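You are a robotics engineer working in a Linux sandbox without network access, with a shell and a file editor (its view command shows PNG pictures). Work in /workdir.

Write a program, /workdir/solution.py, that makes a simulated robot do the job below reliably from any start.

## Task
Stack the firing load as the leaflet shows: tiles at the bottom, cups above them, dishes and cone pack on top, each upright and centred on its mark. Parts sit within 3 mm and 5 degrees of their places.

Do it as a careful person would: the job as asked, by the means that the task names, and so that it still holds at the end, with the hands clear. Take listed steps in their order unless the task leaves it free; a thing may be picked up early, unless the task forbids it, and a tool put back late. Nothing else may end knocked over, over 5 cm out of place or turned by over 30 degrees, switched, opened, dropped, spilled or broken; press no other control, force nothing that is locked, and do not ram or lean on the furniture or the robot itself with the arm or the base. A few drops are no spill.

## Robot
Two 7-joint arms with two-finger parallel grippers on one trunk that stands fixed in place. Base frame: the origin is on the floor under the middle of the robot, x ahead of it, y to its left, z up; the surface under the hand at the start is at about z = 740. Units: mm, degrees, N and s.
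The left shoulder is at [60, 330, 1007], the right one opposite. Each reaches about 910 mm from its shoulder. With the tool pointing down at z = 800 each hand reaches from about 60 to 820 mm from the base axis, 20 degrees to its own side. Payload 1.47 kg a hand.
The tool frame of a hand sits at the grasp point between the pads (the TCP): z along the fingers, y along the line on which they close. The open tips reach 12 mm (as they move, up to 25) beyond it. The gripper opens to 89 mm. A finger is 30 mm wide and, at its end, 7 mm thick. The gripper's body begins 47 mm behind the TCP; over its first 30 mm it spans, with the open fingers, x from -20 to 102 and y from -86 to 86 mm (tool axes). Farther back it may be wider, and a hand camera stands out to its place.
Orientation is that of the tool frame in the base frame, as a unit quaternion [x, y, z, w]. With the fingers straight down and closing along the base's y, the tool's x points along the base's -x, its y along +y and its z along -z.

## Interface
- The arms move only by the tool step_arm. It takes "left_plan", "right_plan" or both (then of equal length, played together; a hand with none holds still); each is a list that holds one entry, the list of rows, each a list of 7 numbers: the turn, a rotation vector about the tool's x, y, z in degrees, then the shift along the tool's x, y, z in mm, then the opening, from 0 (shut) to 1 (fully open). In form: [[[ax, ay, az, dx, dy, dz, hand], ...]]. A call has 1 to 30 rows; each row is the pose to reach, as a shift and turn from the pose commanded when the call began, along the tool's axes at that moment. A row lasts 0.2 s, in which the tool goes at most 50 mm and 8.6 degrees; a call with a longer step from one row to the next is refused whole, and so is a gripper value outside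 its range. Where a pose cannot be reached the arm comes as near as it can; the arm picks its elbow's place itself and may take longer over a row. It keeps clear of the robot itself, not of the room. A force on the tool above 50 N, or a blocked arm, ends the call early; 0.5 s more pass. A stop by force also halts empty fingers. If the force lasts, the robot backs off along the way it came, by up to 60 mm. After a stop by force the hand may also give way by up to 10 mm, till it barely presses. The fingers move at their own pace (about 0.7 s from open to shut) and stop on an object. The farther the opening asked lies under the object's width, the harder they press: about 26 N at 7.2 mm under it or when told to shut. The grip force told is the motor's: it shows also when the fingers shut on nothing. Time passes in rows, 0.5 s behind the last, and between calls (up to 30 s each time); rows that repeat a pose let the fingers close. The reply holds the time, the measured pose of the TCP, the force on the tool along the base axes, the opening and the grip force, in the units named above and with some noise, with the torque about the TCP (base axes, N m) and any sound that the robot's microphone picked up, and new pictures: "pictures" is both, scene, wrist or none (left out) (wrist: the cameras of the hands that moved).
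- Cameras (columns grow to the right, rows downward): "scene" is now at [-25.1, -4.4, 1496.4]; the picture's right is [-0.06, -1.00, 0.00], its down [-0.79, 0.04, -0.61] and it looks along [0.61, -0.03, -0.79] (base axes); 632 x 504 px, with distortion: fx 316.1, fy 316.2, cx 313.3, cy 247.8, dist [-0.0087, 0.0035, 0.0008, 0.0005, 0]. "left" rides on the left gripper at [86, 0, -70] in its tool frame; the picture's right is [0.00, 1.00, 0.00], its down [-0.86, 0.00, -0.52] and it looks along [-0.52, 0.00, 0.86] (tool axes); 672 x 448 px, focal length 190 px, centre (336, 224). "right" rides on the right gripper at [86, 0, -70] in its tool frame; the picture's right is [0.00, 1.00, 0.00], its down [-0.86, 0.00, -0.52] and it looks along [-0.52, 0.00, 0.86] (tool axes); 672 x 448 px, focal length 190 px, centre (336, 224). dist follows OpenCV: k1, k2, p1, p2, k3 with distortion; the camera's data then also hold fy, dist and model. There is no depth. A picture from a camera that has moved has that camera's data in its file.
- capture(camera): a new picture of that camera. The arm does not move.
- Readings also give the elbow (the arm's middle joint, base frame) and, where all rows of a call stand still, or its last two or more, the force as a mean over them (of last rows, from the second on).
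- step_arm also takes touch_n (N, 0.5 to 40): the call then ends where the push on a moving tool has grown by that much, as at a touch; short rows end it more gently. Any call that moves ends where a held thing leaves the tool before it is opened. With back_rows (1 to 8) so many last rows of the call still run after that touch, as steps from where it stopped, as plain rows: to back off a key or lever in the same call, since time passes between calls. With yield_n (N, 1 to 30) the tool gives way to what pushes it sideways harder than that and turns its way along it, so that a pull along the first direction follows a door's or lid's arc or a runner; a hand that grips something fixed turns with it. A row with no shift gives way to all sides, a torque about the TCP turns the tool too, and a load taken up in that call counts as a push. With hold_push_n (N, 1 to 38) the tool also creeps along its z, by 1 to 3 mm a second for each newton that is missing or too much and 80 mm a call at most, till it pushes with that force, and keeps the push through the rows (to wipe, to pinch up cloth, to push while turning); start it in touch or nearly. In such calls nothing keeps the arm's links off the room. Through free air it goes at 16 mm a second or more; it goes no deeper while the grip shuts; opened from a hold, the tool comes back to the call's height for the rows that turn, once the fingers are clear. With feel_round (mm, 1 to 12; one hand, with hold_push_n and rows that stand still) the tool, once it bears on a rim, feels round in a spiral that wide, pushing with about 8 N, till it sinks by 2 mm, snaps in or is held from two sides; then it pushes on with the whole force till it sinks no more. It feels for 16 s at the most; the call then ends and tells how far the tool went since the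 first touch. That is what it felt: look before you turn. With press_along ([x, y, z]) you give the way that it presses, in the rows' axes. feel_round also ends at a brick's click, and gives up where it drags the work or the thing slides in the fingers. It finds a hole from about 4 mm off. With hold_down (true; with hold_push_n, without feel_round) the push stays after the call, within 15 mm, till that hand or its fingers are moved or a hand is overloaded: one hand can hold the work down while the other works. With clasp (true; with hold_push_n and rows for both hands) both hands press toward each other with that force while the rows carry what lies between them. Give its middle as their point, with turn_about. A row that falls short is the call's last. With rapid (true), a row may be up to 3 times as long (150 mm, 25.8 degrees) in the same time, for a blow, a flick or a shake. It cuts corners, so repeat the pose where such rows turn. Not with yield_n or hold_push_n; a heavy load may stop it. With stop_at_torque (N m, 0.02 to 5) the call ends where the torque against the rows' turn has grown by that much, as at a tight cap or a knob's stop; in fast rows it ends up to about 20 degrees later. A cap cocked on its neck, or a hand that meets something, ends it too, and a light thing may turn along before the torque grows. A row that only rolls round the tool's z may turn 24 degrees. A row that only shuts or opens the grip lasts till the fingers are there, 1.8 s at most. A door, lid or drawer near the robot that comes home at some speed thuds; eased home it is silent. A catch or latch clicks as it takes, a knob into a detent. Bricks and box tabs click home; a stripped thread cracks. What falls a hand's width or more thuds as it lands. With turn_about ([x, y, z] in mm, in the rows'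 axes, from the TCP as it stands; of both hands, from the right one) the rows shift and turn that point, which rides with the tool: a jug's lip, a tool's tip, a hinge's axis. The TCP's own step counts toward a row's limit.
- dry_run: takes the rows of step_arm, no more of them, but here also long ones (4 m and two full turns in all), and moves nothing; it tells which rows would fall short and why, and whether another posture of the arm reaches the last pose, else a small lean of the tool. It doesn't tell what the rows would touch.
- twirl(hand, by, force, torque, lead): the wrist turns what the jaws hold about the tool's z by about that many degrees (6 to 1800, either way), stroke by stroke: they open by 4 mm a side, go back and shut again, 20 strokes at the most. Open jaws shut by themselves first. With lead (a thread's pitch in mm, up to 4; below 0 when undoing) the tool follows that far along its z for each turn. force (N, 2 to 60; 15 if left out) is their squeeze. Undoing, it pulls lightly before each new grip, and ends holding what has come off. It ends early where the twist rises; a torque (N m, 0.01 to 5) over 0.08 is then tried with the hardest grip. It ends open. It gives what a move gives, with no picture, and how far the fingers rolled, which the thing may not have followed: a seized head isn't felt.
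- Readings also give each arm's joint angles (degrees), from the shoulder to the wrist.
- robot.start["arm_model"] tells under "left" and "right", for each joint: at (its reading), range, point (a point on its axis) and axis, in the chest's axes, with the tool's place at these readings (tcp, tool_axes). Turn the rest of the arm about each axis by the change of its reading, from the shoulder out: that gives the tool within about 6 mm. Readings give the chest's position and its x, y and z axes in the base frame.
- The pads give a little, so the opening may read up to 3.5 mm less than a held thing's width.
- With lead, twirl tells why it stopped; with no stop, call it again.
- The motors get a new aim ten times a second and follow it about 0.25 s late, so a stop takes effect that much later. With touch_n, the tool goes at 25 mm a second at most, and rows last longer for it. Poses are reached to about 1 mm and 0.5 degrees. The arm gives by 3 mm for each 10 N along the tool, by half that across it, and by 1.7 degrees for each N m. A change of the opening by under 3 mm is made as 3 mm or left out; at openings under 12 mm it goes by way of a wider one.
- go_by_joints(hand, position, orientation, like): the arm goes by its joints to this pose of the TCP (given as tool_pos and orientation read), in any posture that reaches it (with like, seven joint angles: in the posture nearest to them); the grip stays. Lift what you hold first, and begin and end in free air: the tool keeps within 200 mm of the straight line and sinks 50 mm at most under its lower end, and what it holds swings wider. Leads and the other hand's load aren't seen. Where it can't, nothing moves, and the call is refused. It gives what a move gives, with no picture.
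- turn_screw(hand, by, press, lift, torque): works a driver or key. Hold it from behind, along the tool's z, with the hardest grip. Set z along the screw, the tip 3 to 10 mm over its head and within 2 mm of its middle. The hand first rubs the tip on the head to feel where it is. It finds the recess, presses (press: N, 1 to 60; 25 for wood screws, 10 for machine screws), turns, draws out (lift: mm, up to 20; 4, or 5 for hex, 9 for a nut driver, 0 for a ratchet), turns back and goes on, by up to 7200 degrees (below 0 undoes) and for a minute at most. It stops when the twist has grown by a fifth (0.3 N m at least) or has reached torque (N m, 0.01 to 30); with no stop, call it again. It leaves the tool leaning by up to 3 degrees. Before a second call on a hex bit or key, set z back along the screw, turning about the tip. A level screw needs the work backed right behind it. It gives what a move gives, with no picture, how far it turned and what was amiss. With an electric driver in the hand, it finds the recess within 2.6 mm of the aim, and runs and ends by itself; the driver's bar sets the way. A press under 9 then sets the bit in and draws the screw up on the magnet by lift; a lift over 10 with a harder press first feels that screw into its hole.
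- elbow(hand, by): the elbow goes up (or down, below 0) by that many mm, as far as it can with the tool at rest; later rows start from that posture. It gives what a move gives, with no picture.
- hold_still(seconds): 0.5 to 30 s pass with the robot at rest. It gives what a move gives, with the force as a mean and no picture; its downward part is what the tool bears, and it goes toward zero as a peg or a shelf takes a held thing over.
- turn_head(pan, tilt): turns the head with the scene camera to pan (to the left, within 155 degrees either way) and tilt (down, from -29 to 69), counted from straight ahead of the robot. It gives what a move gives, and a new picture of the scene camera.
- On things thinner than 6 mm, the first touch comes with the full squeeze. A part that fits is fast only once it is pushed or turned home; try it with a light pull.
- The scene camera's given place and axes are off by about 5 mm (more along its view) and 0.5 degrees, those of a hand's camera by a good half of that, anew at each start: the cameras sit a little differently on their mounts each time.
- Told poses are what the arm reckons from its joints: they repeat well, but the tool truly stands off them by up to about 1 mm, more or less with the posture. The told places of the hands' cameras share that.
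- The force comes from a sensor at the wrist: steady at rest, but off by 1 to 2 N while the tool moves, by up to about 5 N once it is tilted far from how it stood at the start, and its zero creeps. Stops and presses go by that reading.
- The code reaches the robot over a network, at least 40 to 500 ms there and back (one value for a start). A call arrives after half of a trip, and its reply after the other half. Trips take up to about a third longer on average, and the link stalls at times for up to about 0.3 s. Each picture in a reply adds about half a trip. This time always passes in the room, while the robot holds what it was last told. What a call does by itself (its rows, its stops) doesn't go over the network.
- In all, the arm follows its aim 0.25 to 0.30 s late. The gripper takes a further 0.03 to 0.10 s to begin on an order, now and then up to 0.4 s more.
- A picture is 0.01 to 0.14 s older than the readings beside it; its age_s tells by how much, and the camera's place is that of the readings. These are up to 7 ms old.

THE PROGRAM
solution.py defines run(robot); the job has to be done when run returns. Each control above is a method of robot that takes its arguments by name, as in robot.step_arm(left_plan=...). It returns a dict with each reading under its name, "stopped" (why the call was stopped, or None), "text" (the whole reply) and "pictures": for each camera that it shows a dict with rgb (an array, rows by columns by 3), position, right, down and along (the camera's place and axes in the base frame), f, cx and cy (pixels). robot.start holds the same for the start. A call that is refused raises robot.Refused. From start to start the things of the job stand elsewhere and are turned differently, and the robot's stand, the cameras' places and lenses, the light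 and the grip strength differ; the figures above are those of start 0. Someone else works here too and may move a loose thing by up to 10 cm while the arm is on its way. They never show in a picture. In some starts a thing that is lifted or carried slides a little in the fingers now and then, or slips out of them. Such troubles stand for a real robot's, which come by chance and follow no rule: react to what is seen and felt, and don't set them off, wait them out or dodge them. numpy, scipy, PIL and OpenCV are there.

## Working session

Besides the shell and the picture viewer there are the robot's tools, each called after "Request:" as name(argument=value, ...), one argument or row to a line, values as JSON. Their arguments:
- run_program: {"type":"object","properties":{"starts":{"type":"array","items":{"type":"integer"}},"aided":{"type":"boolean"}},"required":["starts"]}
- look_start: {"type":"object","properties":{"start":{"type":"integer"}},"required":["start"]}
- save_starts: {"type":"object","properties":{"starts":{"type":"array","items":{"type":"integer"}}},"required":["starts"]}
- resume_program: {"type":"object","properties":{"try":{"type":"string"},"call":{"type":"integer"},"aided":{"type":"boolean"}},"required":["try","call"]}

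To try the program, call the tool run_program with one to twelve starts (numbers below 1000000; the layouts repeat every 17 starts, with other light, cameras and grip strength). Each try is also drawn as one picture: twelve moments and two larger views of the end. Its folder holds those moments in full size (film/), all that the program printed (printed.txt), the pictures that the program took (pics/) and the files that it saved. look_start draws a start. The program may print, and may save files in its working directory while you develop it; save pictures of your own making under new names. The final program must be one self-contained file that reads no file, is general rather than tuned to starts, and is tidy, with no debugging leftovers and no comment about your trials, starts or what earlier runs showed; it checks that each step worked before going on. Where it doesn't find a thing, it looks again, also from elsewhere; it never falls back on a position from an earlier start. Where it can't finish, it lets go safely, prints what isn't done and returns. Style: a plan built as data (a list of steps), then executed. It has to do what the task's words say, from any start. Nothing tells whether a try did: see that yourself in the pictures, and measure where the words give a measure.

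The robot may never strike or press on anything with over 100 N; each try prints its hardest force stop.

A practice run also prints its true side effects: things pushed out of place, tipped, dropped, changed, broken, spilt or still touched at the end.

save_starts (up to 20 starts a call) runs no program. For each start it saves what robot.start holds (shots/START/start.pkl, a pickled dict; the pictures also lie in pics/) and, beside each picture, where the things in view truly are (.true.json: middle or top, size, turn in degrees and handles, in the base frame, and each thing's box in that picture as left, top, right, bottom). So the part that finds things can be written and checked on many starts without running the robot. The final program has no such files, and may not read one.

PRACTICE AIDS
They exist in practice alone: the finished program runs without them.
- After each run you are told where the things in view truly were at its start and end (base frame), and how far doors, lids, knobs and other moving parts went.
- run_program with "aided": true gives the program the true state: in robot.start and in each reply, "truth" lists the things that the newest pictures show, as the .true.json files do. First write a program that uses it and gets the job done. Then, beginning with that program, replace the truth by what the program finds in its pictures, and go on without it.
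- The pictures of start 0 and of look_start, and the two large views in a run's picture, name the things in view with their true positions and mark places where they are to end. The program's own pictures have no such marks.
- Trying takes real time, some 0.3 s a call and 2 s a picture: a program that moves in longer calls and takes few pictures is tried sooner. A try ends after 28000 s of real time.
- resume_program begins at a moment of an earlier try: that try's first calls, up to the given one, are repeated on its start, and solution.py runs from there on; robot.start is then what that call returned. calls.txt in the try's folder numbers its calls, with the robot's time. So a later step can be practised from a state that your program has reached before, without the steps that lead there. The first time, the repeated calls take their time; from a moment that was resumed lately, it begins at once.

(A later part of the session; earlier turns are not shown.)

```bash
cd /workdir && cat src/30_hand.py src/40_find.py
```

```text
# ------------------------------------------------------------------------------------------
# The hands
# ------------------------------------------------------------------------------------------

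FULL_OPENING = 88.7
FINGERS_DOWN = np.diag([-1.0, 1.0, -1.0])
ARM_LENGTH = 649.0            # from the shoulder to the wrist, stretched
WRIST_BACK, WRIST_ASIDE = 247.0, 76.0
ROLL_RANGE = (-8.0, 325.0)    # of the hand's yaw against the bearing from its shoulder
EASY_POSTURE = [-100.0, 35.0, 120.0, 120.0, -25.0, 85.0, -135.0]   # in it no joint's stop limits the reach ahead


class Setback(Exception):
    """Something did not go as it should; the step is begun anew after a fresh look."""


def tool_axes(yaw, lean=0.0):
    """Fingers down, leaning about the closing line; above zero the camera's side goes down."""
    return turn(yaw * UP) @ FINGERS_DOWN @ turn((0, -lean, 0))


def tool_yaw(frame):
    return yaw_of(frame[:3, :3] @ FINGERS_DOWN)


def tip_reach(opening):
    """How far the fingertips reach beyond the TCP; they swing on links."""
    return np.sqrt(55.0 ** 2 - (opening / 2 - 8.9) ** 2) - 29.6


def gripper_boxes(opening):
    """The gripper as boxes in the tool's axes: (x from, x to, y from, y to, z from, z to)."""
    tip, inner = tip_reach(opening), opening / 2
    finger = [(-15.0, 15.0, inner, inner + 7.0, tip - 38.0, tip),
              (-9.0, 9.0, inner + 7.0, inner + 13.0, tip - 38.0, tip - 9.0),
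              (-15.0, 15.0, inner + 2.0, inner + 22.0, tip - 60.0, tip - 38.0),
              (-15.0, 15.0, inner + 22.0, inner + 36.0, tip - 70.0, tip - 50.0)]
    mirrored = [(x0, x1, -y1, -y0, z0, z1) for x0, x1, y0, y1, z0, z1 in finger]
    return finger + mirrored + [(-22.0, 26.0, -inner - 44.0, inner + 44.0, -77.0, -47.0)]


def gripper_points(opening):
    """Points all over the gripper, its camera and the wrist behind them."""
    boxes = gripper_boxes(opening) + [(26.0, 104.0, -26.0, 26.0, -77.0, -47.0),
                                      (-42.0, 104.0, -42.0, 42.0, -170.0, -77.0),
                                      (-24.0, 24.0, -72.0, 72.0, -110.0, -77.0)]
    points = []
    for box in boxes:
        spacing = 8.0 if box[5] > -40 else 16.0 if box[5] > -60 else 32.0
        axes = [np.linspace(box[i], box[i + 1], int((box[i + 1] - box[i]) / spacing) + 2) for i in (0, 2, 4)]
        grid = np.stack(np.meshgrid(*axes), -1).reshape(-1, 3)
        on_edge = (np.isclose(grid, box[0::2]) | np.isclose(grid, box[1::2]))
        points.append(grid[(on_edge.sum(1) > 1) | np.isclose(grid[:, 2], box[5])])
    return np.vstack(points)


class Hand:
    """One arm: its readings, straight moves of its tool, its grip and its camera."""

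    def __init__(self, robot, name):
        self.robot, self.name = robot, name
        self.side = 1.0 if name == "left" else -1.0
        self.mount = np.zeros(6)
        self.asked = FULL_OPENING
        self.read(robot.start)
        self.aim = self.pose
        chest = pose(robot.start["chest position"], np.array(robot.start["chest axes"], float).T)
        self.shoulder = apply(chest, robot.start["arm_model"][name]["point"][0])
        self.held = None        # the thing in the fingers
        self.in_hand = None     # its pose in the tool's axes

    def read(self, reply):
        self.pose = pose(reply[self.name + "_tool_pos"],
                         Rotation.from_quat(reply[self.name + "_orientation"]).as_matrix())
        self.opening = float(reply[self.name + "_gripper_width"])
        self.force = np.array(reply[self.name + "_wrist_force"], float)
        self.joints = list(reply[self.name + "_joint angles"])
        self.stopped = reply.get("stopped")

    @property
    def cramped(self):
        """Whether the arm is in a posture in which a joint's stop limits its reach."""
        return self.joints[1] < 0 and self.joints[0] > 0

    def picture(self, data):
        blockers = []
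        for x0, x1, y0, y1, z0, z1 in gripper_boxes(self.opening):
            frame = self.pose @ pose(((x0 + x1) / 2, (y0 + y1) / 2, 0))
            blockers.append((frame, Solid((x1 - x0) / 2 + 1.0, (y1 - y0) / 2 + 1.0, z0 - 1.0, z1 + 1.0)))
        return Picture(data, self.mount, self, blockers)

    def look(self):
        return self.picture(self.robot.capture(camera=self.name)["pictures"][self.name])

    def roll(self, frame):
        """The tool's yaw, unwrapped in the way that the wrist turns."""
        bearing = np.degrees(np.arctan2(*(frame[:2, 3] - self.shoulder[:2])[::-1]))
        middle = np.mean(ROLL_RANGE)
        against = wrap(self.side * (tool_yaw(frame) - bearing) - middle) + middle
        return bearing + self.side * against, against

    def spare_reach(self, frame):
        """By how much the arm could still stretch at this pose; below zero it is out of reach."""
        if not ROLL_RANGE[0] <= self.roll(frame)[1] <= ROLL_RANGE[1]:
            return -1000.0
        to_wrist = frame[:3, 3] - WRIST_BACK * frame[:3, 2] - self.shoulder
        along = to_wrist @ frame[:3, 2]
        aside = np.linalg.norm(to_wrist - along * frame[:3, 2]) - WRIST_ASIDE
        return ARM_LENGTH - float(np.hypot(along, aside))

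    def between(self, start, end, speed, spin):
        """Poses, one a row, on the straight way from one pose to another."""
        yaws = self.roll(start)[0], self.roll(end)[0]
        tilts = [turn(-yaw * UP) @ frame[:3, :3] for yaw, frame in zip(yaws, (start, end))]
        swing = Rotation.from_matrix(tilts[0].T @ tilts[1]).as_rotvec(degrees=True)
        shift = end[:3, 3] - start[:3, 3]
        angle = np.hypot(yaws[1] - yaws[0], np.linalg.norm(swing))
        count = int(np.ceil(max(np.linalg.norm(shift) / speed, angle / spin, 1e-6)))
        return [pose(start[:3, 3] + t * shift, turn((yaws[0] + t * (yaws[1] - yaws[0])) * UP) @ tilts[0] @ turn(t * swing))
                for t in np.arange(1, count + 1) / count]

    def play(self, frames, **options):
        """Runs through the poses; False if the robot ended the move early."""
        while frames:
            rows = []
            for frame in frames[:30]:
                spin = turn_between(self.aim, frame)
                if np.linalg.norm(spin) > 160:
                    break
                shift = apply(inverse(self.aim), frame[:3, 3])
                rows.append([*map(float, spin), *map(float, shift), float(self.asked / FULL_OPENING)])
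            self.read(self.robot.step_arm(**{self.name + "_plan": [rows]}, **options))
            reached, frames = frames[len(rows) - 1], frames[len(rows):]
            error = np.concatenate([self.pose[:3, 3] - reached[:3, 3], reached[:3, :3] @ turn_between(reached, self.pose)])
            if self.stopped:
                note(self.name, "stopped:", self.stopped, self.pose[:3, 3], self.force)  # DBG
                self.aim = self.pose
                return False
            # Rows count from the pose last asked for, so only a part of the error is taken over.
            self.aim = nudged(reached, 0.4 * error)
            if np.linalg.norm(error[:3]) > 5 or np.linalg.norm(error[3:]) > 3:
                note(self.name, "fell short", error)  # DBG
                self.aim, self.stopped = self.pose, "it fell short"
                return False
        return True

    def move(self, *targets, speed=35.0, spin=7.5, **options):
        frames, start = [], self.aim
        for target in targets:
            frames += self.between(start, target, speed, spin)
            start = target
        return self.play(frames + [start], **options)

    def go(self, *targets, **options):
        if not self.move(*targets, **options):
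            raise Setback(f"the {self.name} hand stopped on its way: {self.stopped}")

    def ease(self, frame):
        """Goes by the joints to a pose in free air, and takes up the easy posture there."""
        self.read(self.robot.go_by_joints(hand=self.name, position=frame[:3, 3].tolist(), like=EASY_POSTURE,
                                          orientation=Rotation.from_matrix(frame[:3, :3]).as_quat().tolist()))
        self.aim = self.pose

    def settle(self, target, within=0.45):
        """Goes to a pose nearby, and corrects till it is there."""
        for _ in range(4):
            self.go(target, speed=8.0, spin=2.0)
            if gap(self.pose, target) < within and np.linalg.norm(turn_between(self.pose, target)) < 0.4:
                return

    def grip(self, opening):
        self.asked = float(np.clip(opening, 0, FULL_OPENING))
        return self.play([self.aim] * 2)


# ------------------------------------------------------------------------------------------
# Finding the parts on the table
# ------------------------------------------------------------------------------------------

CELL = 2.0
MAP_CORNER = np.array([200.0, -720.0])
MAP_SIZE = (420, 720)       # cells along x and y
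TALL = 350.0                # taken as the height of whatever can't be seen over


def to_cells(points):
    return (points[..., :2] - MAP_CORNER) / CELL


def blur(image, sigma):
    return cv2.GaussianBlur(image, (0, 0), sigma).reshape(image.shape)


def tones(picture, on_table):
    """Warmth, greenness and lightness of each pixel against those of the bare table round it."""
    logs = np.log(blur(picture.rgb.astype(np.float32), 0.7) + 8)
    full = logs @ np.array([(1, -0.5, 1 / 3), (0, 1, 1 / 3), (-1, -0.5, 1 / 3)], np.float32)
    small, on_table = full[2::4, 2::4], on_table[2::4, 2::4]
    shown = small[on_table] if on_table.any() else small.reshape(-1, 3)
    shown = shown[shown[:, 2] > np.median(shown[:, 2]) - 0.5]
    bare = usual = np.median(shown[shown[:, 0] <= np.percentile(shown[:, 0], 60)], axis=0)
    for spread in ((0.08, 0.025, 0.25), (0.05, 0.02, 0.2), (0.05, 0.02, 0.2)):
        trust = (on_table * np.exp(-0.5 * (((small - bare) / spread) ** 2).sum(-1))).astype(np.float32)[..., None]
        total, weight = (blur(image, 7) + 0.05 * blur(image, 25) for image in (trust * small, trust))
        bare = (total + 0.002 * usual) / (weight + 0.002)
    return full - cv2.resize(bare, (picture.width, picture.height))


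class Survey:
    """Pictures from several sides, merged into level maps of how much each spot shows a colour."""

    def __init__(self, pictures, table_z, known=()):
        self.pictures, self.table_z = pictures, table_z
        self.things, self.layers = [], {}
        self.weights, self.tones = [], []
        for picture in pictures:
            pixels = np.stack(np.meshgrid(np.arange(picture.width), np.arange(picture.height)), -1)
            ground = picture.ground(pixels, table_z)
            weight = (unit(ground - picture.eye)[..., 2] ** 2).astype(np.float32)
            for frame, solid in picture.blockers:
                picture.blank(weight, apply(frame, solid.corners()))
            on_table = (weight > 0) & (np.abs(ground[..., :2] - (530.0, 0.0)) < (220.0, 600.0)).all(-1)
            self.weights.append(weight)
            self.tones.append(tones(picture, on_table))
        for thing in known:
            self.explain(thing)

    def explain(self, thing):
        """Takes a thing as found: its pixels tell nothing more."""
        self.things.append(thing)
        self.layers = {}
        for picture, weight in zip(self.pictures, self.weights):
            for solid in thing.kind.solids:
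                picture.blank(weight, apply(thing.pose, solid.corners(2.0)))

    def merged(self, images, z):
        to_base = np.array([(CELL, 0, MAP_CORNER[0]), (0, CELL, MAP_CORNER[1]), (0, 0, z), (0, 0, 1)])
        return sum(cv2.warpPerspective(image, picture.lens @ inverse(picture.camera)[:3] @ to_base, MAP_SIZE,
                                       flags=cv2.INTER_LINEAR | cv2.WARP_INVERSE_MAP)
                   for picture, image in zip(self.pictures, images))

    def layer(self, colour, z):
        if (colour, z) not in self.layers:
            low, high = np.array(COLOURS[colour], np.float32).T
            softness = 4 * np.array(COLOUR_BLUR, np.float32)
            shares = (np.clip(np.minimum(t - low, high - t) / softness + 0.5, 0, 1) for t in self.tones)
            shown = [w * s[..., 0] * s[..., 1] * s[..., 2] for w, s in zip(self.weights, shares)]
            self.layers[colour, z] = self.merged(shown, z) / (self.merged(self.weights, z) + 0.05)
        return self.layers[colour, z]

    def likeness(self, kind, z):
        """For each cell, how much it looks like a part standing there at best, and at which yaw."""
        best, yaws = np.full(MAP_SIZE[::-1], -9.0, np.float32), np.zeros(MAP_SIZE[::-1], np.float32)
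        half = int(max(np.linalg.norm(patch.points[:, :2], axis=1).max() for patch in kind.patches) / CELL) + 1
        for yaw in np.arange(0.0, kind.symmetry or 1.0, 6.0):
            kernels = {}
            for patch in kind.patches:
                kernel = kernels.setdefault((patch.colour, z + patch.points[0, 2]), np.zeros((2 * half + 1,) * 2))
                cells = np.round(apply(upright(0, 0, 0, yaw), patch.points) / CELL).astype(int) + half
                np.add.at(kernel, (cells[:, 1], cells[:, 0]), patch.weight / len(cells))
            score = sum(cv2.filter2D(self.layer(*key), -1, kernel) for key, kernel in kernels.items())
            yaws[score > best] = yaw
            best = np.maximum(best, score)
        return blur(best, 0.7), yaws

    def candidates(self, kind, count, z):
        """The likeliest spots for a part of this kind at that height, as (merit, thing)."""
        score, yaws = self.likeness(kind, z)
        for _ in range(count):
            row, column = np.unravel_index(score.argmax(), score.shape)
            likeness = float(score[row, column])
            if likeness < kind.least_likeness:
                return
            cv2.circle(score, (int(column), int(row)), int(1.8 * kind.solids[0].narrow / CELL), -9.0, -1)
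            frame = upright(*(MAP_CORNER + CELL * np.array([column, row])), z, yaws[row, column])
            near = sorted(self.pictures, key=lambda picture: gap(picture.camera, frame))[:6]
            found = fit(kind, frame, near, spans=(5.0, 5.0, 5.0), others=self.things)
            note("  candidate", kind.name, likeness, found.pose[:3, 3], yaw_of(found.pose), found.match, found.seen)  # DBG
            if isinstance(kind, Shelf):
                yield likeness, Thing(kind, found.pose)
            elif found.good(0.5, 0.3):
                yield likeness + found.match, Thing(kind, found.pose)

    def find(self, wanted, z):
        """Looks for so many parts of each kind, standing at that height."""
        wanted = {kind: count for kind, count in wanted.items() if count > 0}
        candidates = [c for kind, count in wanted.items() for c in self.candidates(kind, count + 2, z)]
        found = []
        for _, thing in sorted(candidates, key=lambda candidate: -candidate[0]):
            if wanted[thing.kind] and not any(overlap(thing, other) for other in self.things):
                wanted[thing.kind] -= 1
                found.append(thing)
                self.explain(thing)
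        return found

    def blocked(self, height):
        """The cells that, at this height, are seen against something else than the table."""
        z = self.table_z + height
        weight = self.merged(self.weights, z)
        return blur(weight / (weight + 0.05) - self.layer("table", z), 1.5) > 0.62

    def surroundings(self):
        """Where the table's top is, and how high at most whatever else there is stands over it."""
        x, y = np.meshgrid(*(corner + CELL * np.arange(size) for corner, size in zip(MAP_CORNER, MAP_SIZE)))
        covered = self.blocked(0.0)
        before_table = (covered[np.abs(y[:, 0]) < 400].mean(0) > 0.4) & (x[0] < 450)
        floor = x < np.max(x[0][before_table], initial=x.min()) + 8.0
        covered &= ~floor
        heights, rising = np.zeros(covered.shape, np.float32), covered.copy()
        for level in (15.0, 30.0, 55.0, 90.0, 140.0):
            heights[rising] = level
            rising &= self.blocked(level)
        heights = np.minimum(heights, 45.0 + CELL * cv2.distanceTransform(np.uint8(covered), cv2.DIST_L2, 3))
        # The leaflet is the big thing that stands behind the parts.
        behind = cv2.morphologyEx(np.uint8(covered & (x > 640) & (x < 950)), cv2.MORPH_CLOSE, np.ones((15, 15)))
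        for outline in cv2.findContours(behind, cv2.RETR_EXTERNAL, cv2.CHAIN_APPROX_SIMPLE)[0]:
            _, row, _, rows = cv2.boundingRect(outline)
            if rows * CELL > 230 and abs(y[row + rows // 2, 0]) < 420:
                cv2.fillConvexPoly(heights, cv2.convexHull(np.vstack([outline, outline + (60, 0)])), TALL)
        return ~floor & (heights == 0), heights


def overlap(thing, other):
    """Whether one thing would be inside another."""
    body = thing.kind.solids[0]
    middle = apply(inverse(other.pose) @ thing.pose, body.high / 2 * UP)
    return other.kind.solids[0].distance(middle) < min(0.8 * body.narrow, body.high / 2 - 2.0)


class Table:
    """What is believed to be on the table."""

    def __init__(self):
        self.z = 740.0
        self.things = []
        self.top = np.ones(MAP_SIZE[::-1], bool)
        self.bulk = np.zeros(MAP_SIZE[::-1], np.float32)

    def others(self, *things):
        return [t for t in self.things if t not in things]
```

```bash
cd /workdir && cat src/50_plan.py
```

```text
# ------------------------------------------------------------------------------------------
# Choosing grips and ways that are in reach and clear of everything
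# ------------------------------------------------------------------------------------------

MARGINS = (13.0, 9.0, 6.0, 4.0, 2.0)
HOVER = 22.0          # of the fingertips over a part, before they go down round it
LEANS = (0.0, -8.0, 8.0, -14.0, 14.0, -20.0, 20.0, -25.0, 25.0, -30.0, 30.0)


class Relief:
    """How high everything on the table stands, grown by a margin to all sides."""

    def __init__(self, table, without=()):
        self.table = table
        self.things = [t for t in table.things if t not in without]
        self.grown = {}

    def heights(self, margin):
        if margin not in self.grown:
            size = 2 * int(margin / CELL) + 1
            heights = cv2.dilate(self.table.bulk, np.ones((size, size), np.uint8)) + np.float32(self.table.z)
            solids = []
            for thing in self.things:
                for solid in thing.kind.solids:
                    corners = apply(thing.pose, solid.corners(margin))
                    flat = isinstance(thing.kind, Shelf) and tilt_of(thing.pose) < 5
                    solids.append((corners[:, 2].max() - (margin if flat else 0.0), corners))
            for top, corners in solids:
                cover = np.zeros(heights.shape, np.uint8)
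                cv2.fillConvexPoly(cover, cv2.convexHull(np.round(to_cells(corners)).astype(np.int32)), 1)
                heights[(cover > 0) & (heights < top)] = top
            self.grown[margin] = heights
        return self.grown[margin]

    def lift_needed(self, points, margin):
        cells = np.round(to_cells(points)).astype(int)
        heights = self.heights(margin)
        below = heights[np.clip(cells[:, 1], 0, heights.shape[0] - 1), np.clip(cells[:, 0], 0, heights.shape[1] - 1)]
        return float((below - points[:, 2]).max())

    def clearance(self, points):
        return next((margin for margin in MARGINS if self.lift_needed(points, margin) < 0), 0.0)

    def way_over(self, points):
        """The lift that takes the points over everything, and the widest margin that allows one."""
        for margin in MARGINS:
            lift = max(0.0, self.lift_needed(points, margin) + 5.0)
            if points[:, 2].min() + lift < self.table.z + 230.0 or not lift:
                return lift, margin
        return 0.0, 0.0


def grip_pose(kind, frame, yaw, lean):
    """The tool's pose when it holds a part that stands there."""
    axes = tool_axes(yaw, lean)
    tip_z = kind.tip_height + 15.0 * abs(np.sin(np.radians(lean)))
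    middle = (kind.tip_height + min(kind.solids[0].high, kind.tip_height + 30.0)) / 2
    tip = middle * UP + axes[:, 2] * (middle - tip_z) / np.cos(np.radians(lean))
    return pose(frame[:3, 3] + tip - tip_reach(kind.grip_width) * axes[:, 2], axes)


def hover_height(kind):
    return max(kind.height - kind.tip_height + HOVER, 45.0)


def pose_cost(hand, tool, rise, points, relief):
    """How awkward a pose of the tool is; infinite where it can't be used."""
    spare = min(hand.spare_reach(tool), hand.spare_reach(shifted(tool, rise * UP)))
    if spare < 5.0:
        return np.inf
    clearance = relief.clearance(apply(tool, points))
    if not clearance:
        return np.inf
    roll = hand.roll(tool)[1]
    near_stop = max(0.0, 15.0 - roll) + max(0.0, roll - 290.0) / 2
    return 0.12 * max(0.0, 30.0 - spare) + 14.0 / clearance - 14.0 / MARGINS[0] + 0.06 * near_stop + roll / 900.0


@dataclass
class Route:
    """How one hand takes a part and sets it down: yaws of the tool, and its lean throughout."""
    cost: float
    hand: Hand
    lean: float
    pick_yaw: float
    place_yaw: float


def best_route(hands, kind, source, target, relief):
    points = gripper_points(kind.grip_width + 2 * kind.room)
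    best = Route(np.inf, hands[0], 0.0, 0.0, 0.0)
    turns = kind.grip_turns or np.arange(0.0, 360.0, 15.0)
    for lean in (lean for lean in LEANS if abs(lean) <= kind.max_lean):
        lean_cost = abs(lean) * 2.5 / kind.max_lean
        if lean_cost >= best.cost:
            break
        for hand in hands:
            picks, places = ([pose_cost(hand, grip_pose(kind, frame, yaw_of(frame) + by, lean), rise, points, relief)
                              for by in turns] for frame, rise in ((source, hover_height(kind)), (target, 30.0)))
            for i, pick in enumerate(picks):
                for j, place in enumerate(places):
                    if kind.symmetry and wrap(turns[i] - turns[j], kind.symmetry):
                        continue
                    pick_yaw, place_yaw = yaw_of(source) + turns[i], yaw_of(target) + turns[j]
                    cost = lean_cost + pick + place + abs(wrap(pick_yaw - place_yaw)) / 600.0
                    if cost < best.cost:
                        best = Route(cost, hand, lean, pick_yaw, place_yaw)
    return best


def free_spots(kind, table, relief):
    """Poses on the bare table at which a part would stand with room round it."""
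    for x in np.arange(400.0, 641.0, 40.0):
        for y in np.arange(-360.0, 361.0, 40.0):
            for yaw in (0.0, 45.0, 90.0, 135.0) if kind.symmetry else (0.0,):
                spot = upright(x, y, table.z, yaw)
                points = apply(spot, outline_points(kind.solids[0], 20.0))
                cells = np.round(to_cells(points)).astype(int)
                if table.top[cells[:, 1], cells[:, 0]].all() and relief.lift_needed(points, MARGINS[0]) < 1.0:
                    yield spot


def way(hand, target, relief):
    """Poses that take the tool, and what it holds, to the target: over the things on the table,
    and before those that are too tall for that."""
    points = gripper_points(max(hand.opening, hand.asked))
    if hand.held:
        points = np.vstack([points] + [apply(hand.in_hand, outline_points(s)) for s in hand.held.kind.solids])
    start, ways = hand.aim, []
    for limit in (np.inf, 660.0, 620.0, 580.0, 540.0, 500.0, 460.0):
        pulls = [max(0.0, end[0, 3] - limit) for end in (start, target)]
        if ways and not any(pulls):
            continue
        corners = [start, shifted(start, (-pulls[0], 0, 0)), shifted(target, (-pulls[1], 0, 0)), target]
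        frames = [start] + [frame for a, b in zip(corners, corners[1:]) for frame in hand.between(a, b, 12.0, 5.0)]
        lifts, margins = np.array([relief.way_over(apply(frame, points)) for frame in frames]).T
        lifts = maximum_filter1d(lifts, 3)
        lifts = np.minimum(np.maximum.accumulate(lifts), np.maximum.accumulate(lifts[::-1])[::-1])
        lifts = np.array([(lifts - 6.0 * np.abs(np.arange(len(lifts)) - i)).max() for i in range(len(lifts))])
        frames = [shifted(frame, lift * UP) for frame, lift in zip(frames, lifts)]
        shortfall = max(0.0, 5.0 - min(hand.spare_reach(frame) for frame in frames))
        cost = (max(frame[2, 3] for frame in frames) + 0.2 * sum(pulls) + 30.0 * shortfall
                + np.sum(60.0 / (margins + 0.01) - 60.0 / (MARGINS[0] + 0.01)))
        ways.append((cost, margins.min(), frames))
    _, margin, frames = min(ways, key=lambda option: option[0])
    if not margin:
        raise Setback(f"the {hand.name} hand has no free way")
    return frames[:-1:2] + [frames[-1], target]


def outline_points(solid, grow=0.0):
    if solid.half_y is None:
        return np.vstack([solid.corners(grow), ring(solid.half_x / 2, solid.low, 6)])
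    axes = [np.linspace(-half, half, int(half / 10) + 2) for half in (solid.half_x + grow, solid.half_y + grow)]
    return np.stack(np.meshgrid(*axes, (solid.low, solid.high)), -1).reshape(-1, 3)
```

```bash
cd /workdir && cat src/60_job.py; cat dev/dbg.py; cat dev/build.py
```

```text
# ------------------------------------------------------------------------------------------
# The job
# ------------------------------------------------------------------------------------------

@dataclass(frozen=True)
class Place:
    """Put a part on a shelf (0 is the bottom one), at a spot in the shelf's axes, so high over it."""
    words: str
    kind: Kind
    level: int
    spot: tuple = (0.0, 0.0)
    rise: float = 0.0


@dataclass(frozen=True)
class Review:
    """Look whether everything on a shelf still stands as it should."""
    words: str
    level: int


PLAN = [
    Place("the first tile on the bottom shelf", TILE, 0, RINGS[0]),
    Place("the second tile on the bottom shelf", TILE, 0, RINGS[1]),
    Place("the first short prop on its peg", SHORT_PROP, 0, PEGS[0]),
    Place("the second short prop on its peg", SHORT_PROP, 0, PEGS[1]),
    Place("the third short prop on its peg", SHORT_PROP, 0, PEGS[2]),
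    Review("the check of the bottom shelf", 0),
    Place("the middle shelf on the short props", SHELF, 0, rise=SHORT_PROP.shoulder),
    Place("the first cup on the middle shelf", CUP, 1, RINGS[0]),
    Place("the second cup on the middle shelf", CUP, 1, RINGS[1]),
    Place("the first tall prop on its spigot", TALL_PROP, 1, PEGS[0]),
    Place("the second tall prop on its spigot", TALL_PROP, 1, PEGS[1]),
    Place("the third tall prop on its spigot", TALL_PROP, 1, PEGS[2]),
    Review("the check of the middle shelf", 1),
    Place("the top shelf on the tall props", SHELF, 1, rise=TALL_PROP.shoulder),
    Place("the cone pack on the top shelf", CONES, 2, RECTANGLE),
    Place("the first dish on the top shelf", DISH, 2, RINGS[0]),
    Place("the second dish on the top shelf", DISH, 2, RINGS[1]),
    Review("the check of the top shelf", 2),
]

# Poses of the left tool (x, y, height over the table, yaw, lean); the right one's are mirrored.
PARKED = (400.0, 440.0, 290.0, 30.0, 0.0)
VIEWS = ((500.0, 380.0, 230.0, 20.0, 0.0), (600.0, 330.0, 210.0, 90.0, 0.0), (600.0, 260.0, 200.0, 180.0, -20.0),
         (560.0, 150.0, 200.0, 265.0, 0.0), (540.0, 40.0, 190.0, 110.0, -15.0), (580.0, 60.0, 190.0, 0.0, 20.0))
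OTHER_VIEWS = ((430.0, 300.0, 200.0, 60.0, 0.0), (480.0, 400.0, 200.0, 150.0, 0.0), (450.0, 200.0, 200.0, 220.0, 0.0),
               (440.0, 60.0, 200.0, 70.0, 0.0))
ATTEMPTS = 6


class Job:
    def __init__(self, robot):
        self.robot = robot
        self.hands = [Hand(robot, "left"), Hand(robot, "right")]
        self.table = Table()
        self.base = None
        self.done = {}          # for each step that is done, the thing that it placed

    # The stack

    @property
    def shelves(self):
        return [self.base] + [thing for thing in self.done.values() if thing and thing.kind is SHELF]

    def place_of(self, step):
        """Midway between the mark on the shelf and where the mark would be on a flawless stack."""
        shelf = self.shelves[step.level]
        flawless = shifted(self.base.pose, (shelf.pose[2, 3] - self.base.pose[2, 3]) * UP)
        middle = upright(*(shelf.pose[:3, 3] + flawless[:3, 3]) / 2,
                         yaw_of(flawless) + wrap(yaw_of(shelf.pose) - yaw_of(flawless)) / 2)
        return middle @ pose((*step.spot, shelf.kind.height + step.rise))

    def misfit(self, step, thing):
        """How far a thing stands off its place, in mm and in degrees."""
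        place, period = self.place_of(step), thing.kind.symmetry
        return gap(place, thing.pose), abs(wrap(yaw_of(place) - yaw_of(thing.pose), period)) if period else 0.0

    # Moving about

    def station(self, hand, x, y, height, yaw, lean):
        return pose((x, hand.side * y, self.table.z + height), tool_axes(hand.side * yaw, lean))

    def travel(self, hand, target):
        hand.go(*way(hand, target, Relief(self.table, [hand.held])))

    def park(self, hand):
        parked = self.station(hand, *PARKED)
        if gap(hand.pose, parked) > 5:
            self.travel(hand, parked)
        if hand.cramped:
            note("easing", hand.name, hand.joints)  # DBG
            hand.ease(parked)

    def make_room(self, hand):
        for other in self.hands:
            if other is not hand or hand.cramped:
                self.park(other)

    # Looking round

    def look_round(self, views):
        pictures = []
        relief, points = Relief(self.table), gripper_points(FULL_OPENING)
        for hand in self.hands:
            self.make_room(hand)
            hand.asked = FULL_OPENING
            for view in views:
                station = self.station(hand, *view)
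                while relief.way_over(apply(station, points))[1] < MARGINS[0] and station[0, 3] > 400:
                    station = shifted(station, (-15.0, 0, 0))
                self.travel(hand, station)
                pictures.append(hand.look())
                tag(pictures[-1], "survey")  # DBG
        return pictures

    def prepare(self):
        for hand in self.hands:
            hand.ease(self.station(hand, *PARKED))
        pictures = self.look_round(VIEWS)
        shelves = Survey(pictures, self.table.z).find({BASE: 1, SHELF: 2}, self.table.z)
        self.table.z = calibrate(pictures, shelves, shelves, self.table.z)
        self.survey(pictures)

    def survey(self, pictures=None):
        """Finds all things anew; if some are missing, with more pictures from elsewhere."""
        pictures = pictures or self.look_round(VIEWS)
        if not self.take_stock(pictures):
            self.take_stock(pictures + self.look_round(OTHER_VIEWS))

    def take_stock(self, pictures):
        table = self.table
        stacked = [t for t in self.done.values() if t]
        if stacked:
            self.measure_stack(self.nearest(pictures, self.base), 8.0)
            self.confirm(len(self.shelves) - 1, pictures)
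            stacked = [self.base] + [t for t in self.done.values() if t]
        survey = Survey(pictures, table.z, stacked)

        def missing(kinds):
            return {kind: KIT[kind] - sum(t.kind is kind for t in survey.things) for kind in kinds}

        for kinds in ((BASE, SHELF), (CUP, DISH, TILE, CONES), (TALL_PROP, SHORT_PROP)):
            survey.find(missing(kinds), table.z)
        table.things = survey.things
        self.base = next((t for t in table.things if t.kind is BASE), None)
        for shelf in self.shelves[-1:] + [t for t in table.things if t.kind is SHELF and t not in stacked]:
            if shelf:
                survey.find(missing(KIT), shelf.pose[2, 3] + shelf.kind.height)
        table.top, table.bulk = survey.surroundings()
        note("stock", missing(KIT).values())  # DBG
        check_stock(table, pictures)  # DBG
        return not any(missing(KIT).values())

    @staticmethod
    def nearest(pictures, thing):
        return sorted(pictures, key=lambda picture: gap(picture.camera, thing.pose))[:6]

    def measure(self, thing, pictures, span, match=0.3):
        """Brings a standing thing's pose up to date; False if it isn't about there."""
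        found = fit(thing.kind, thing.pose, pictures, spans=(span, span, span / 2), others=self.table.others(thing))
        note("measure", thing.kind.name, found.pose[:3, 3], yaw_of(found.pose), "moved", found.pose[:3, 3] - thing.pose[:3, 3], found.match, found.seen, true_of(thing, pictures[-1], found.pose))  # DBG
        snap(thing.kind, found.pose, pictures, self.table.others(thing))  # DBG
        if found.good(match, 0.2):
            thing.pose = found.pose
        return found.good(match, 0.2)

    def measure_stack(self, pictures, span=4.0):
        """Measures the uppermost shelf, and takes the rest of the stack along."""
        shelf = self.shelves[-1]
        before = shelf.pose
        if not self.measure(shelf, pictures, span, 0.45):
            raise Setback("the stack is not where it was")
        for thing in [self.base, *self.done.values()]:
            if thing and thing is not shelf:
                thing.pose = shelf.pose @ inverse(before) @ thing.pose

    def confirm(self, level, pictures):
        """Measures what stands on a shelf, and reopens the steps whose things are off their places."""
        for step, thing in list(self.done.items()):
            if thing and step.level == level:
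                there = self.measure(thing, self.nearest(pictures, thing), 5.0, 0.25)
                note("  confirm", step.words, there, self.misfit(step, thing))  # DBG
                if not there or np.any(np.array(self.misfit(step, thing)) > (2.5, 3.5)):
                    print("REOPENED", step.words, there, self.misfit(step, thing))  # DBG
                    del self.done[step]
                    self.done.pop(Review, None)

    def review(self, step):
        shelf = self.shelves[step.level]
        hand = self.hands[0] if shelf.pose[1, 3] > 0 else self.hands[1]
        self.make_room(hand)
        hand.asked = FULL_OPENING
        pictures = []
        x, y = min(shelf.pose[0, 3] - 10.0, 640.0), hand.side * shelf.pose[1, 3]
        height = shelf.pose[2, 3] - self.table.z + 110.0
        for yaw in (0.0, 90.0):
            self.travel(hand, self.station(hand, x, y, height, yaw, 0.0))
            pictures.append(hand.look())
            tag(pictures[-1], "review", shelf)  # DBG
        self.measure_stack(pictures)
        count = len(self.done)
        self.confirm(step.level, pictures)
        if len(self.done) < count:
            raise Setback("something is off its place")
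        self.done[step] = None

    # One part from here to there

    def routes(self, step):
        target = self.place_of(step)
        loose = [t for t in self.table.things if t.kind is step.kind and t not in self.done.values()]
        if not loose:
            raise Setback(f"no {step.kind.name} is to be seen")
        in_the_way = [t for t in loose if gap(t.pose, target) < 2 * t.kind.reach and t.pose[2, 3] > target[2, 3] - 5]
        options = [(best_route(self.hands, t.kind, t.pose, target, Relief(self.table, [t])), t)
                   for t in in_the_way or loose]
        return sorted(options, key=lambda option: option[0].cost)

    def relay(self, thing, target):
        """Moves a thing to a free spot from which a hand can take it to the target."""
        kind, relief = thing.kind, Relief(self.table, [thing])
        spots = sorted(free_spots(kind, self.table, relief), key=lambda s: gap(s, thing.pose) + gap(s, target) + s[0, 3])
        options = []
        for spot in spots[:40]:
            first = best_route(self.hands, kind, thing.pose, spot, relief)
            if np.isfinite(first.cost):
                options.append((first.cost + best_route(self.hands, kind, spot, target, relief).cost, first, spot))
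            if sum(np.isfinite(option[0]) for option in options) > 5:
                break
        cost, route, spot = min(options, key=lambda option: option[0], default=(np.inf, None, None))
        if not np.isfinite(cost):
            raise Setback(f"no hand can bring the {kind.name} to its place")
        print("RELAY", kind.name, thing.pose[:3, 3], spot[:3, 3], yaw_of(spot), cost)  # DBG
        self.pick(thing, route)
        self.put_aside(route.hand, spot, route.place_yaw)

    def pick(self, thing, route):
        hand, kind = route.hand, thing.kind
        against = route.pick_yaw - yaw_of(thing.pose)

        def grip():
            return grip_pose(kind, thing.pose, yaw_of(thing.pose) + against, route.lean)

        self.make_room(hand)
        hand.asked = kind.grip_width + 2 * kind.room
        self.travel(hand, shifted(grip(), hover_height(kind) * UP))
        if not self.measure(thing, [tag(hand.look(), "hover", thing)], 8.0, 0.45):
            raise Setback(f"the {kind.name} is not where it was")
        hand.go(shifted(grip(), (hover_height(kind) - HOVER / 2) * UP), speed=12.0)
        if not hand.move(grip(), speed=5.0, touch_n=4.0):
            raise Setback(f"the fingers met something on the way down to the {kind.name}")
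        if not self.measure(thing, [tag(hand.look(), "round", thing)], 4.0):
            raise Setback(f"the {kind.name} is not between the fingers")
        if gap(hand.pose, grip()) > 1.2:
            hand.settle(grip(), 0.8)
        hand.grip(0.0)
        note("gripped", hand.opening, hand.force, inverse(hand.pose)[:3] @ thing.pose[:, 3])  # DBG
        if abs(hand.opening - kind.grip_width) > 4.0:
            raise Setback(f"the fingers did not close on the {kind.name} as they should")
        self.measure(thing, [tag(hand.look(), "gripped", thing)], 2.0)
        hand.held, hand.in_hand = thing, inverse(hand.pose) @ thing.pose
        note("in hand", hand.in_hand[:3, 3])  # DBG
        hand.go(shifted(hand.aim, 15.0 * UP), speed=8.0)
        self.check_hold(hand, tag(hand.look(), "lifted", thing))

    def check_hold(self, hand, picture):
        thing = hand.held
        axes = hand.pose[:3, :3]
        twists = np.array([[*axes[:, 0], 0, 0, 0], [*axes[:, 2], 0, 0, 0], [0, 0, 0, *axes[:, 1]]])
        found = fit(thing.kind, hand.pose @ hand.in_hand, [picture], twists, (6.0, 6.0, 8.0))
        now = inverse(hand.pose) @ found.pose
        thing.pose = hand.pose @ hand.in_hand
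        note("hold", thing.kind.name, now[:3, 3] - hand.in_hand[:3, 3], turn_between(hand.in_hand, now), found.match, found.seen, hand.opening, true_of(thing, picture))  # DBG
        snap(thing.kind, found.pose, [picture])  # DBG
        true_hold(hand, picture)  # DBG

    def tool_for(self, hand, target, yaw):
        """The tool's pose, about that yaw, at which what it holds stands at the target."""
        period = hand.held.kind.symmetry
        tool = target @ inverse(hand.in_hand)
        by = wrap(yaw - tool_yaw(tool))
        if period:
            by = period * round(by / period)
        return target @ upright(0, 0, 0, by) @ inverse(hand.in_hand)

    def lower(self, hand, seat, force=3.0):
        """Goes straight down till it touches; tells how far over the seat the tool then is."""
        hand.move(shifted(hand.aim, (seat[2, 3] - 8.0 - hand.aim[2, 3]) * UP), speed=1.2, touch_n=force)
        note("down", force, hand.pose[:3, 3] - seat[:3, 3], hand.force)  # DBG
        return hand.pose[2, 3] - seat[2, 3]

    def let_go(self, hand, resting):
        """Opens the fingers, lifts them clear and gives a picture of the thing."""
        thing = hand.held
        thing.pose = resting
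        tag(hand.look(), "down", thing)  # DBG
        hand.grip(thing.kind.grip_width + 2 * thing.kind.room)
        hand.held = None
        hand.go(shifted(hand.aim, hover_height(thing.kind) * UP), speed=12.0)
        return tag(hand.look(), "after", thing)

    def put_aside(self, hand, spot, yaw):
        thing, tool = hand.held, self.tool_for(hand, spot, yaw)
        self.travel(hand, shifted(tool, 20.0 * UP))
        self.lower(hand, tool)
        if not self.measure(thing, [self.let_go(hand, spot)], 8.0, 0.45):
            raise Setback(f"the {thing.kind.name} is not where it was put")

    def place(self, step):
        route, thing = self.routes(step)[0]
        if not np.isfinite(route.cost):
            self.relay(thing, self.place_of(step))
            return
        hand, kind = route.hand, thing.kind
        note("=====", step.words, hand.name, route.cost, route.lean, route.pick_yaw, route.place_yaw)  # DBG
        self.pick(thing, route)

        def tool(height):
            return shifted(self.tool_for(hand, self.place_of(step), route.place_yaw), height * UP)

        engage = SPIGOT_HEIGHT if kind is SHELF else PEG_HEIGHT if isinstance(kind, Prop) else 0.0
        self.travel(hand, tool(engage + 20.0))
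        picture = tag(hand.look(), "over", thing)
        self.check_hold(hand, picture)
        if kind is not SHELF:
            self.measure_stack([picture])
        hand.settle(tool(engage + 3.0))
        picture = tag(hand.look(), "aligned", thing)
        self.check_hold(hand, picture)
        if kind is not SHELF:
            self.measure_stack([picture])
        note("aligned", hand.pose[:3, 3] - tool(0)[:3, 3], hand.force)  # DBG
        if self.lower(hand, tool(0)) > 1.5 and engage:
            tag(hand.look(), "stuck", thing)  # DBG
            high = self.lower(hand, tool(0), 8.0)
            print("EARLY", kind.name, "then", high, hand.force)  # DBG
        picture = self.let_go(hand, self.place_of(step))
        self.measure(thing, [picture], 4.0)
        self.done[step] = thing
        report(self, step, thing, picture)  # DBG

    def recover(self):
        for hand in self.hands:
            if hand.held and hand.opening > hand.held.kind.grip_width - 4:
                thing = hand.held
                tag(hand.look(), "kept", thing)  # DBG
                hand.move(shifted(hand.aim, 25 * UP), speed=8.0)
                relief = Relief(self.table, [thing])
                spot = min(free_spots(thing.kind, self.table, relief), key=lambda s: gap(s, hand.pose) + abs(s[0, 3] - 500))
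                self.put_aside(hand, spot, tool_yaw(hand.pose))
                continue
            if hand.held:
                tag(hand.look(), "dropped", hand.held)  # DBG
            hand.held = None
            hand.grip(max(hand.opening + 14, 40))
            hand.move(shifted(hand.aim, 50 * UP), speed=12.0)
        self.survey()


def run(robot):
    job = Job(robot)
    job.prepare()
    setbacks = dict.fromkeys(PLAN, 0)
    while len(job.done) < len(PLAN):
        step = next(step for step in PLAN if step not in job.done)
        try:
            job.place(step) if isinstance(step, Place) else job.review(step)
        except Setback as setback:
            print("SETBACK", step.words, "-", setback)
            setbacks[step] += 1
            if setbacks[step] > 2:
                break
            job.recover()
    for hand in job.hands:
        job.park(hand)
    print("DONE", len(job.done), "of", len(PLAN))


# ---- development aids
import pickle as _pk
_LOG=[]; _SNAPS=[]
np.set_printoptions(precision=2,suppress=True,linewidth=200)
_OUT=open('notes.txt','w')
def note(*a):
    print(*[('%.2f'%x if isinstance(x,(float,np.floating)) else x) for x in a],flush=True,file=_OUT)
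_print=print
def print(*a,**k):
    _print(*a,**k)
    if 'file' not in k: _print(*a,file=_OUT,flush=True)
def snap(kind,frame,pictures,others=()):
    pic=pictures[-1]; size=260
    u,v=pic.project(apply(frame,[0,0,kind.height/2]))
    half=min(260,int(max(20,1.3*np.abs(pic.project(apply(frame,np.vstack([s.corners() for s in kind.solids])))-(u,v)).max())))
    s=size/(2*half); u0,v0=u-half,v-half
    im=cv2.warpAffine(np.ascontiguousarray(pic.rgb[:,:,::-1]),np.array([[s,0,-u0*s],[0,s,-v0*s]]),(size,size),flags=cv2.INTER_CUBIC)
    t=Trace(pic,kind,frame,others,3.)
    if len(t.local):
        off,w=t.peaks(1.)
        for p,o,ww in zip(t.pixels,off,w):
            q=np.clip((p-(u0,v0))*s,-999,999)
            cv2.circle(im,(int(q[0]*16),int(q[1]*16)),14,(0,255,0) if abs(o)<.9 and ww>.3 else (0,0,255),-1,cv2.LINE_AA,4)
    im=np.ascontiguousarray(im[::-1,::-1]); _SNAPS.append(im)
    cv2.putText(im,'%d p%s'%(len(_SNAPS)-1,getattr(pic,'index','')),(2,14),0,.5,(0,255,255),1)
    note('   snap',len(_SNAPS)-1,'pic',getattr(pic,'index',''))
_KINDS={'bottom kiln shelf':BASE,'slotted kiln shelf':SHELF,'short kiln prop':SHORT_PROP,'tall kiln prop':TALL_PROP,'unfired pink tile':TILE,'unfired teal cup':CUP,'unfired yellow dish':DISH,'cone pack':CONES}
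_HALF={BASE:10,SHELF:5,SHORT_PROP:21,TALL_PROP:36,TILE:4.2,CUP:22,DISH:10,CONES:18}
def _true(thing,pic,P=None):
    c=apply(thing.pose if P is None else P,[0,0,_HALF[thing.kind]])
    ts=[t for t in (pic.truth or []) if _KINDS.get(t['name']) is thing.kind]
    return (min(ts,key=lambda t:np.linalg.norm(t['centre']-c)),c) if ts else (None,c)
def true_of(thing,pic,P=None):
    t,c=_true(thing,pic,P)
    return '| true %s yaw %s tilt %s d %s'%(t['centre'],t['yaw'],t['tilt'],np.round(t['centre']-c,1)) if t else ''
def true_hold(hand,pic):
    t,c=_true(hand.held,pic)
    if t and (np.linalg.norm(t['centre']-c)>2.8 or t['tilt']>2.5):
        print('SLID',hand.held.kind.name,'pic',pic.index,_LOG[pic.index]['tag'],np.round(hand.pose[:3,:3].T@(t['centre']-c),1),t['tilt'],t['yaw'])
        if CHEAT: hand.in_hand=inverse(hand.pose)@shifted(hand.held.pose,t['centre']-c)
CHEAT=True
def check_stock(table,pictures):
    seen=[]
    for p in pictures[::-1]:
        for t in p.truth or []:
            k=_KINDS.get(t['name'])
            if k is None or any(np.linalg.norm(np.subtract(t['centre'],o))<5 for o in seen): continue
            seen.append(t['centre'])
            d=min([np.linalg.norm(apply(o.pose,[0,0,_HALF[k]])-t['centre']) for o in table.things if o.kind is k]+[999])
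            if d>4 or t['tilt']>4: print('UNFOUND',t['name'],t['centre'],t['yaw'],t['tilt'],round(d))
def report(job,step,thing,pic):
    t,c=_true(thing,pic)
    if t:
        d=np.subtract(t['centre'],apply(job.place_of(step),[0,0,_HALF[thing.kind]]))
        note('placed',step.words,job.misfit(step,thing),'true',d.round(1),t['tilt'])
        if np.linalg.norm(d)>2.6 or t['tilt']>1.5: print('OFF',step.words,d.round(1),t['tilt'],np.round(job.misfit(step,thing),1))
def tag(pic,name,thing=None):
    e=_LOG[pic.index]; e['tag']=name
    e['thing']=next((i for i,t in enumerate(_JOB[0].table.things) if t is thing),None)
    return pic
def _logged_look(self):
    r=self.robot.capture(camera=self.name)
    p=self.picture(r['pictures'][self.name]); p.index=len(_LOG); p.truth=r.get('truth')
    job=_JOB[0]; ts=job.table.things
    _LOG.append(dict(hand=self.name,tool=self.pose.copy(),opening=self.opening,told=p.told,focal=p.focal,mount=self.mount.copy(),
        png=cv2.imencode('.png',p.rgb)[1],held=self.held.kind.name if self.held else None,in_hand=self.in_hand,tag='',truth=p.truth,
        thing=None,force=self.force,joints=self.joints,
        things=[(t.kind.name,t.pose.copy(),t is job.base or t in job.done.values()) for t in ts],z=job.table.z))
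    return p
Hand.look=_logged_look
_JOB=[]
_init=Job.__init__
def _job_init(self,robot):
    _JOB.append(self); _init(self,robot)
Job.__init__=_job_init
_run=run
def run(robot):
    import traceback,time
    t0=time.process_time()
    try: _run(robot)
    except Exception: print(traceback.format_exc())
    finally:
        print('cpu',round(time.process_time()-t0),'pictures',len(_LOG))
        _pk.dump(dict(log=_LOG,snaps=[cv2.imencode('.jpg',s)[1] for s in _SNAPS]),open('log.pkl','wb'))
import glob,sys
src=''.join(open(f).read() for f in sorted(glob.glob('/workdir/src/*.py')))
if 'final' in sys.argv:
    src=''.join(l for l in src.splitlines(True) if not l.rstrip().endswith('# DBG'))
else:
    src+=open('/workdir/dev/dbg.py').read()
    for a in sys.argv[1:]: src+='\n'+open(a).read()
open('/workdir/solution.py','w').write(src)
compile(src,'solution.py','exec')
print(len(src.splitlines()),'lines')
```

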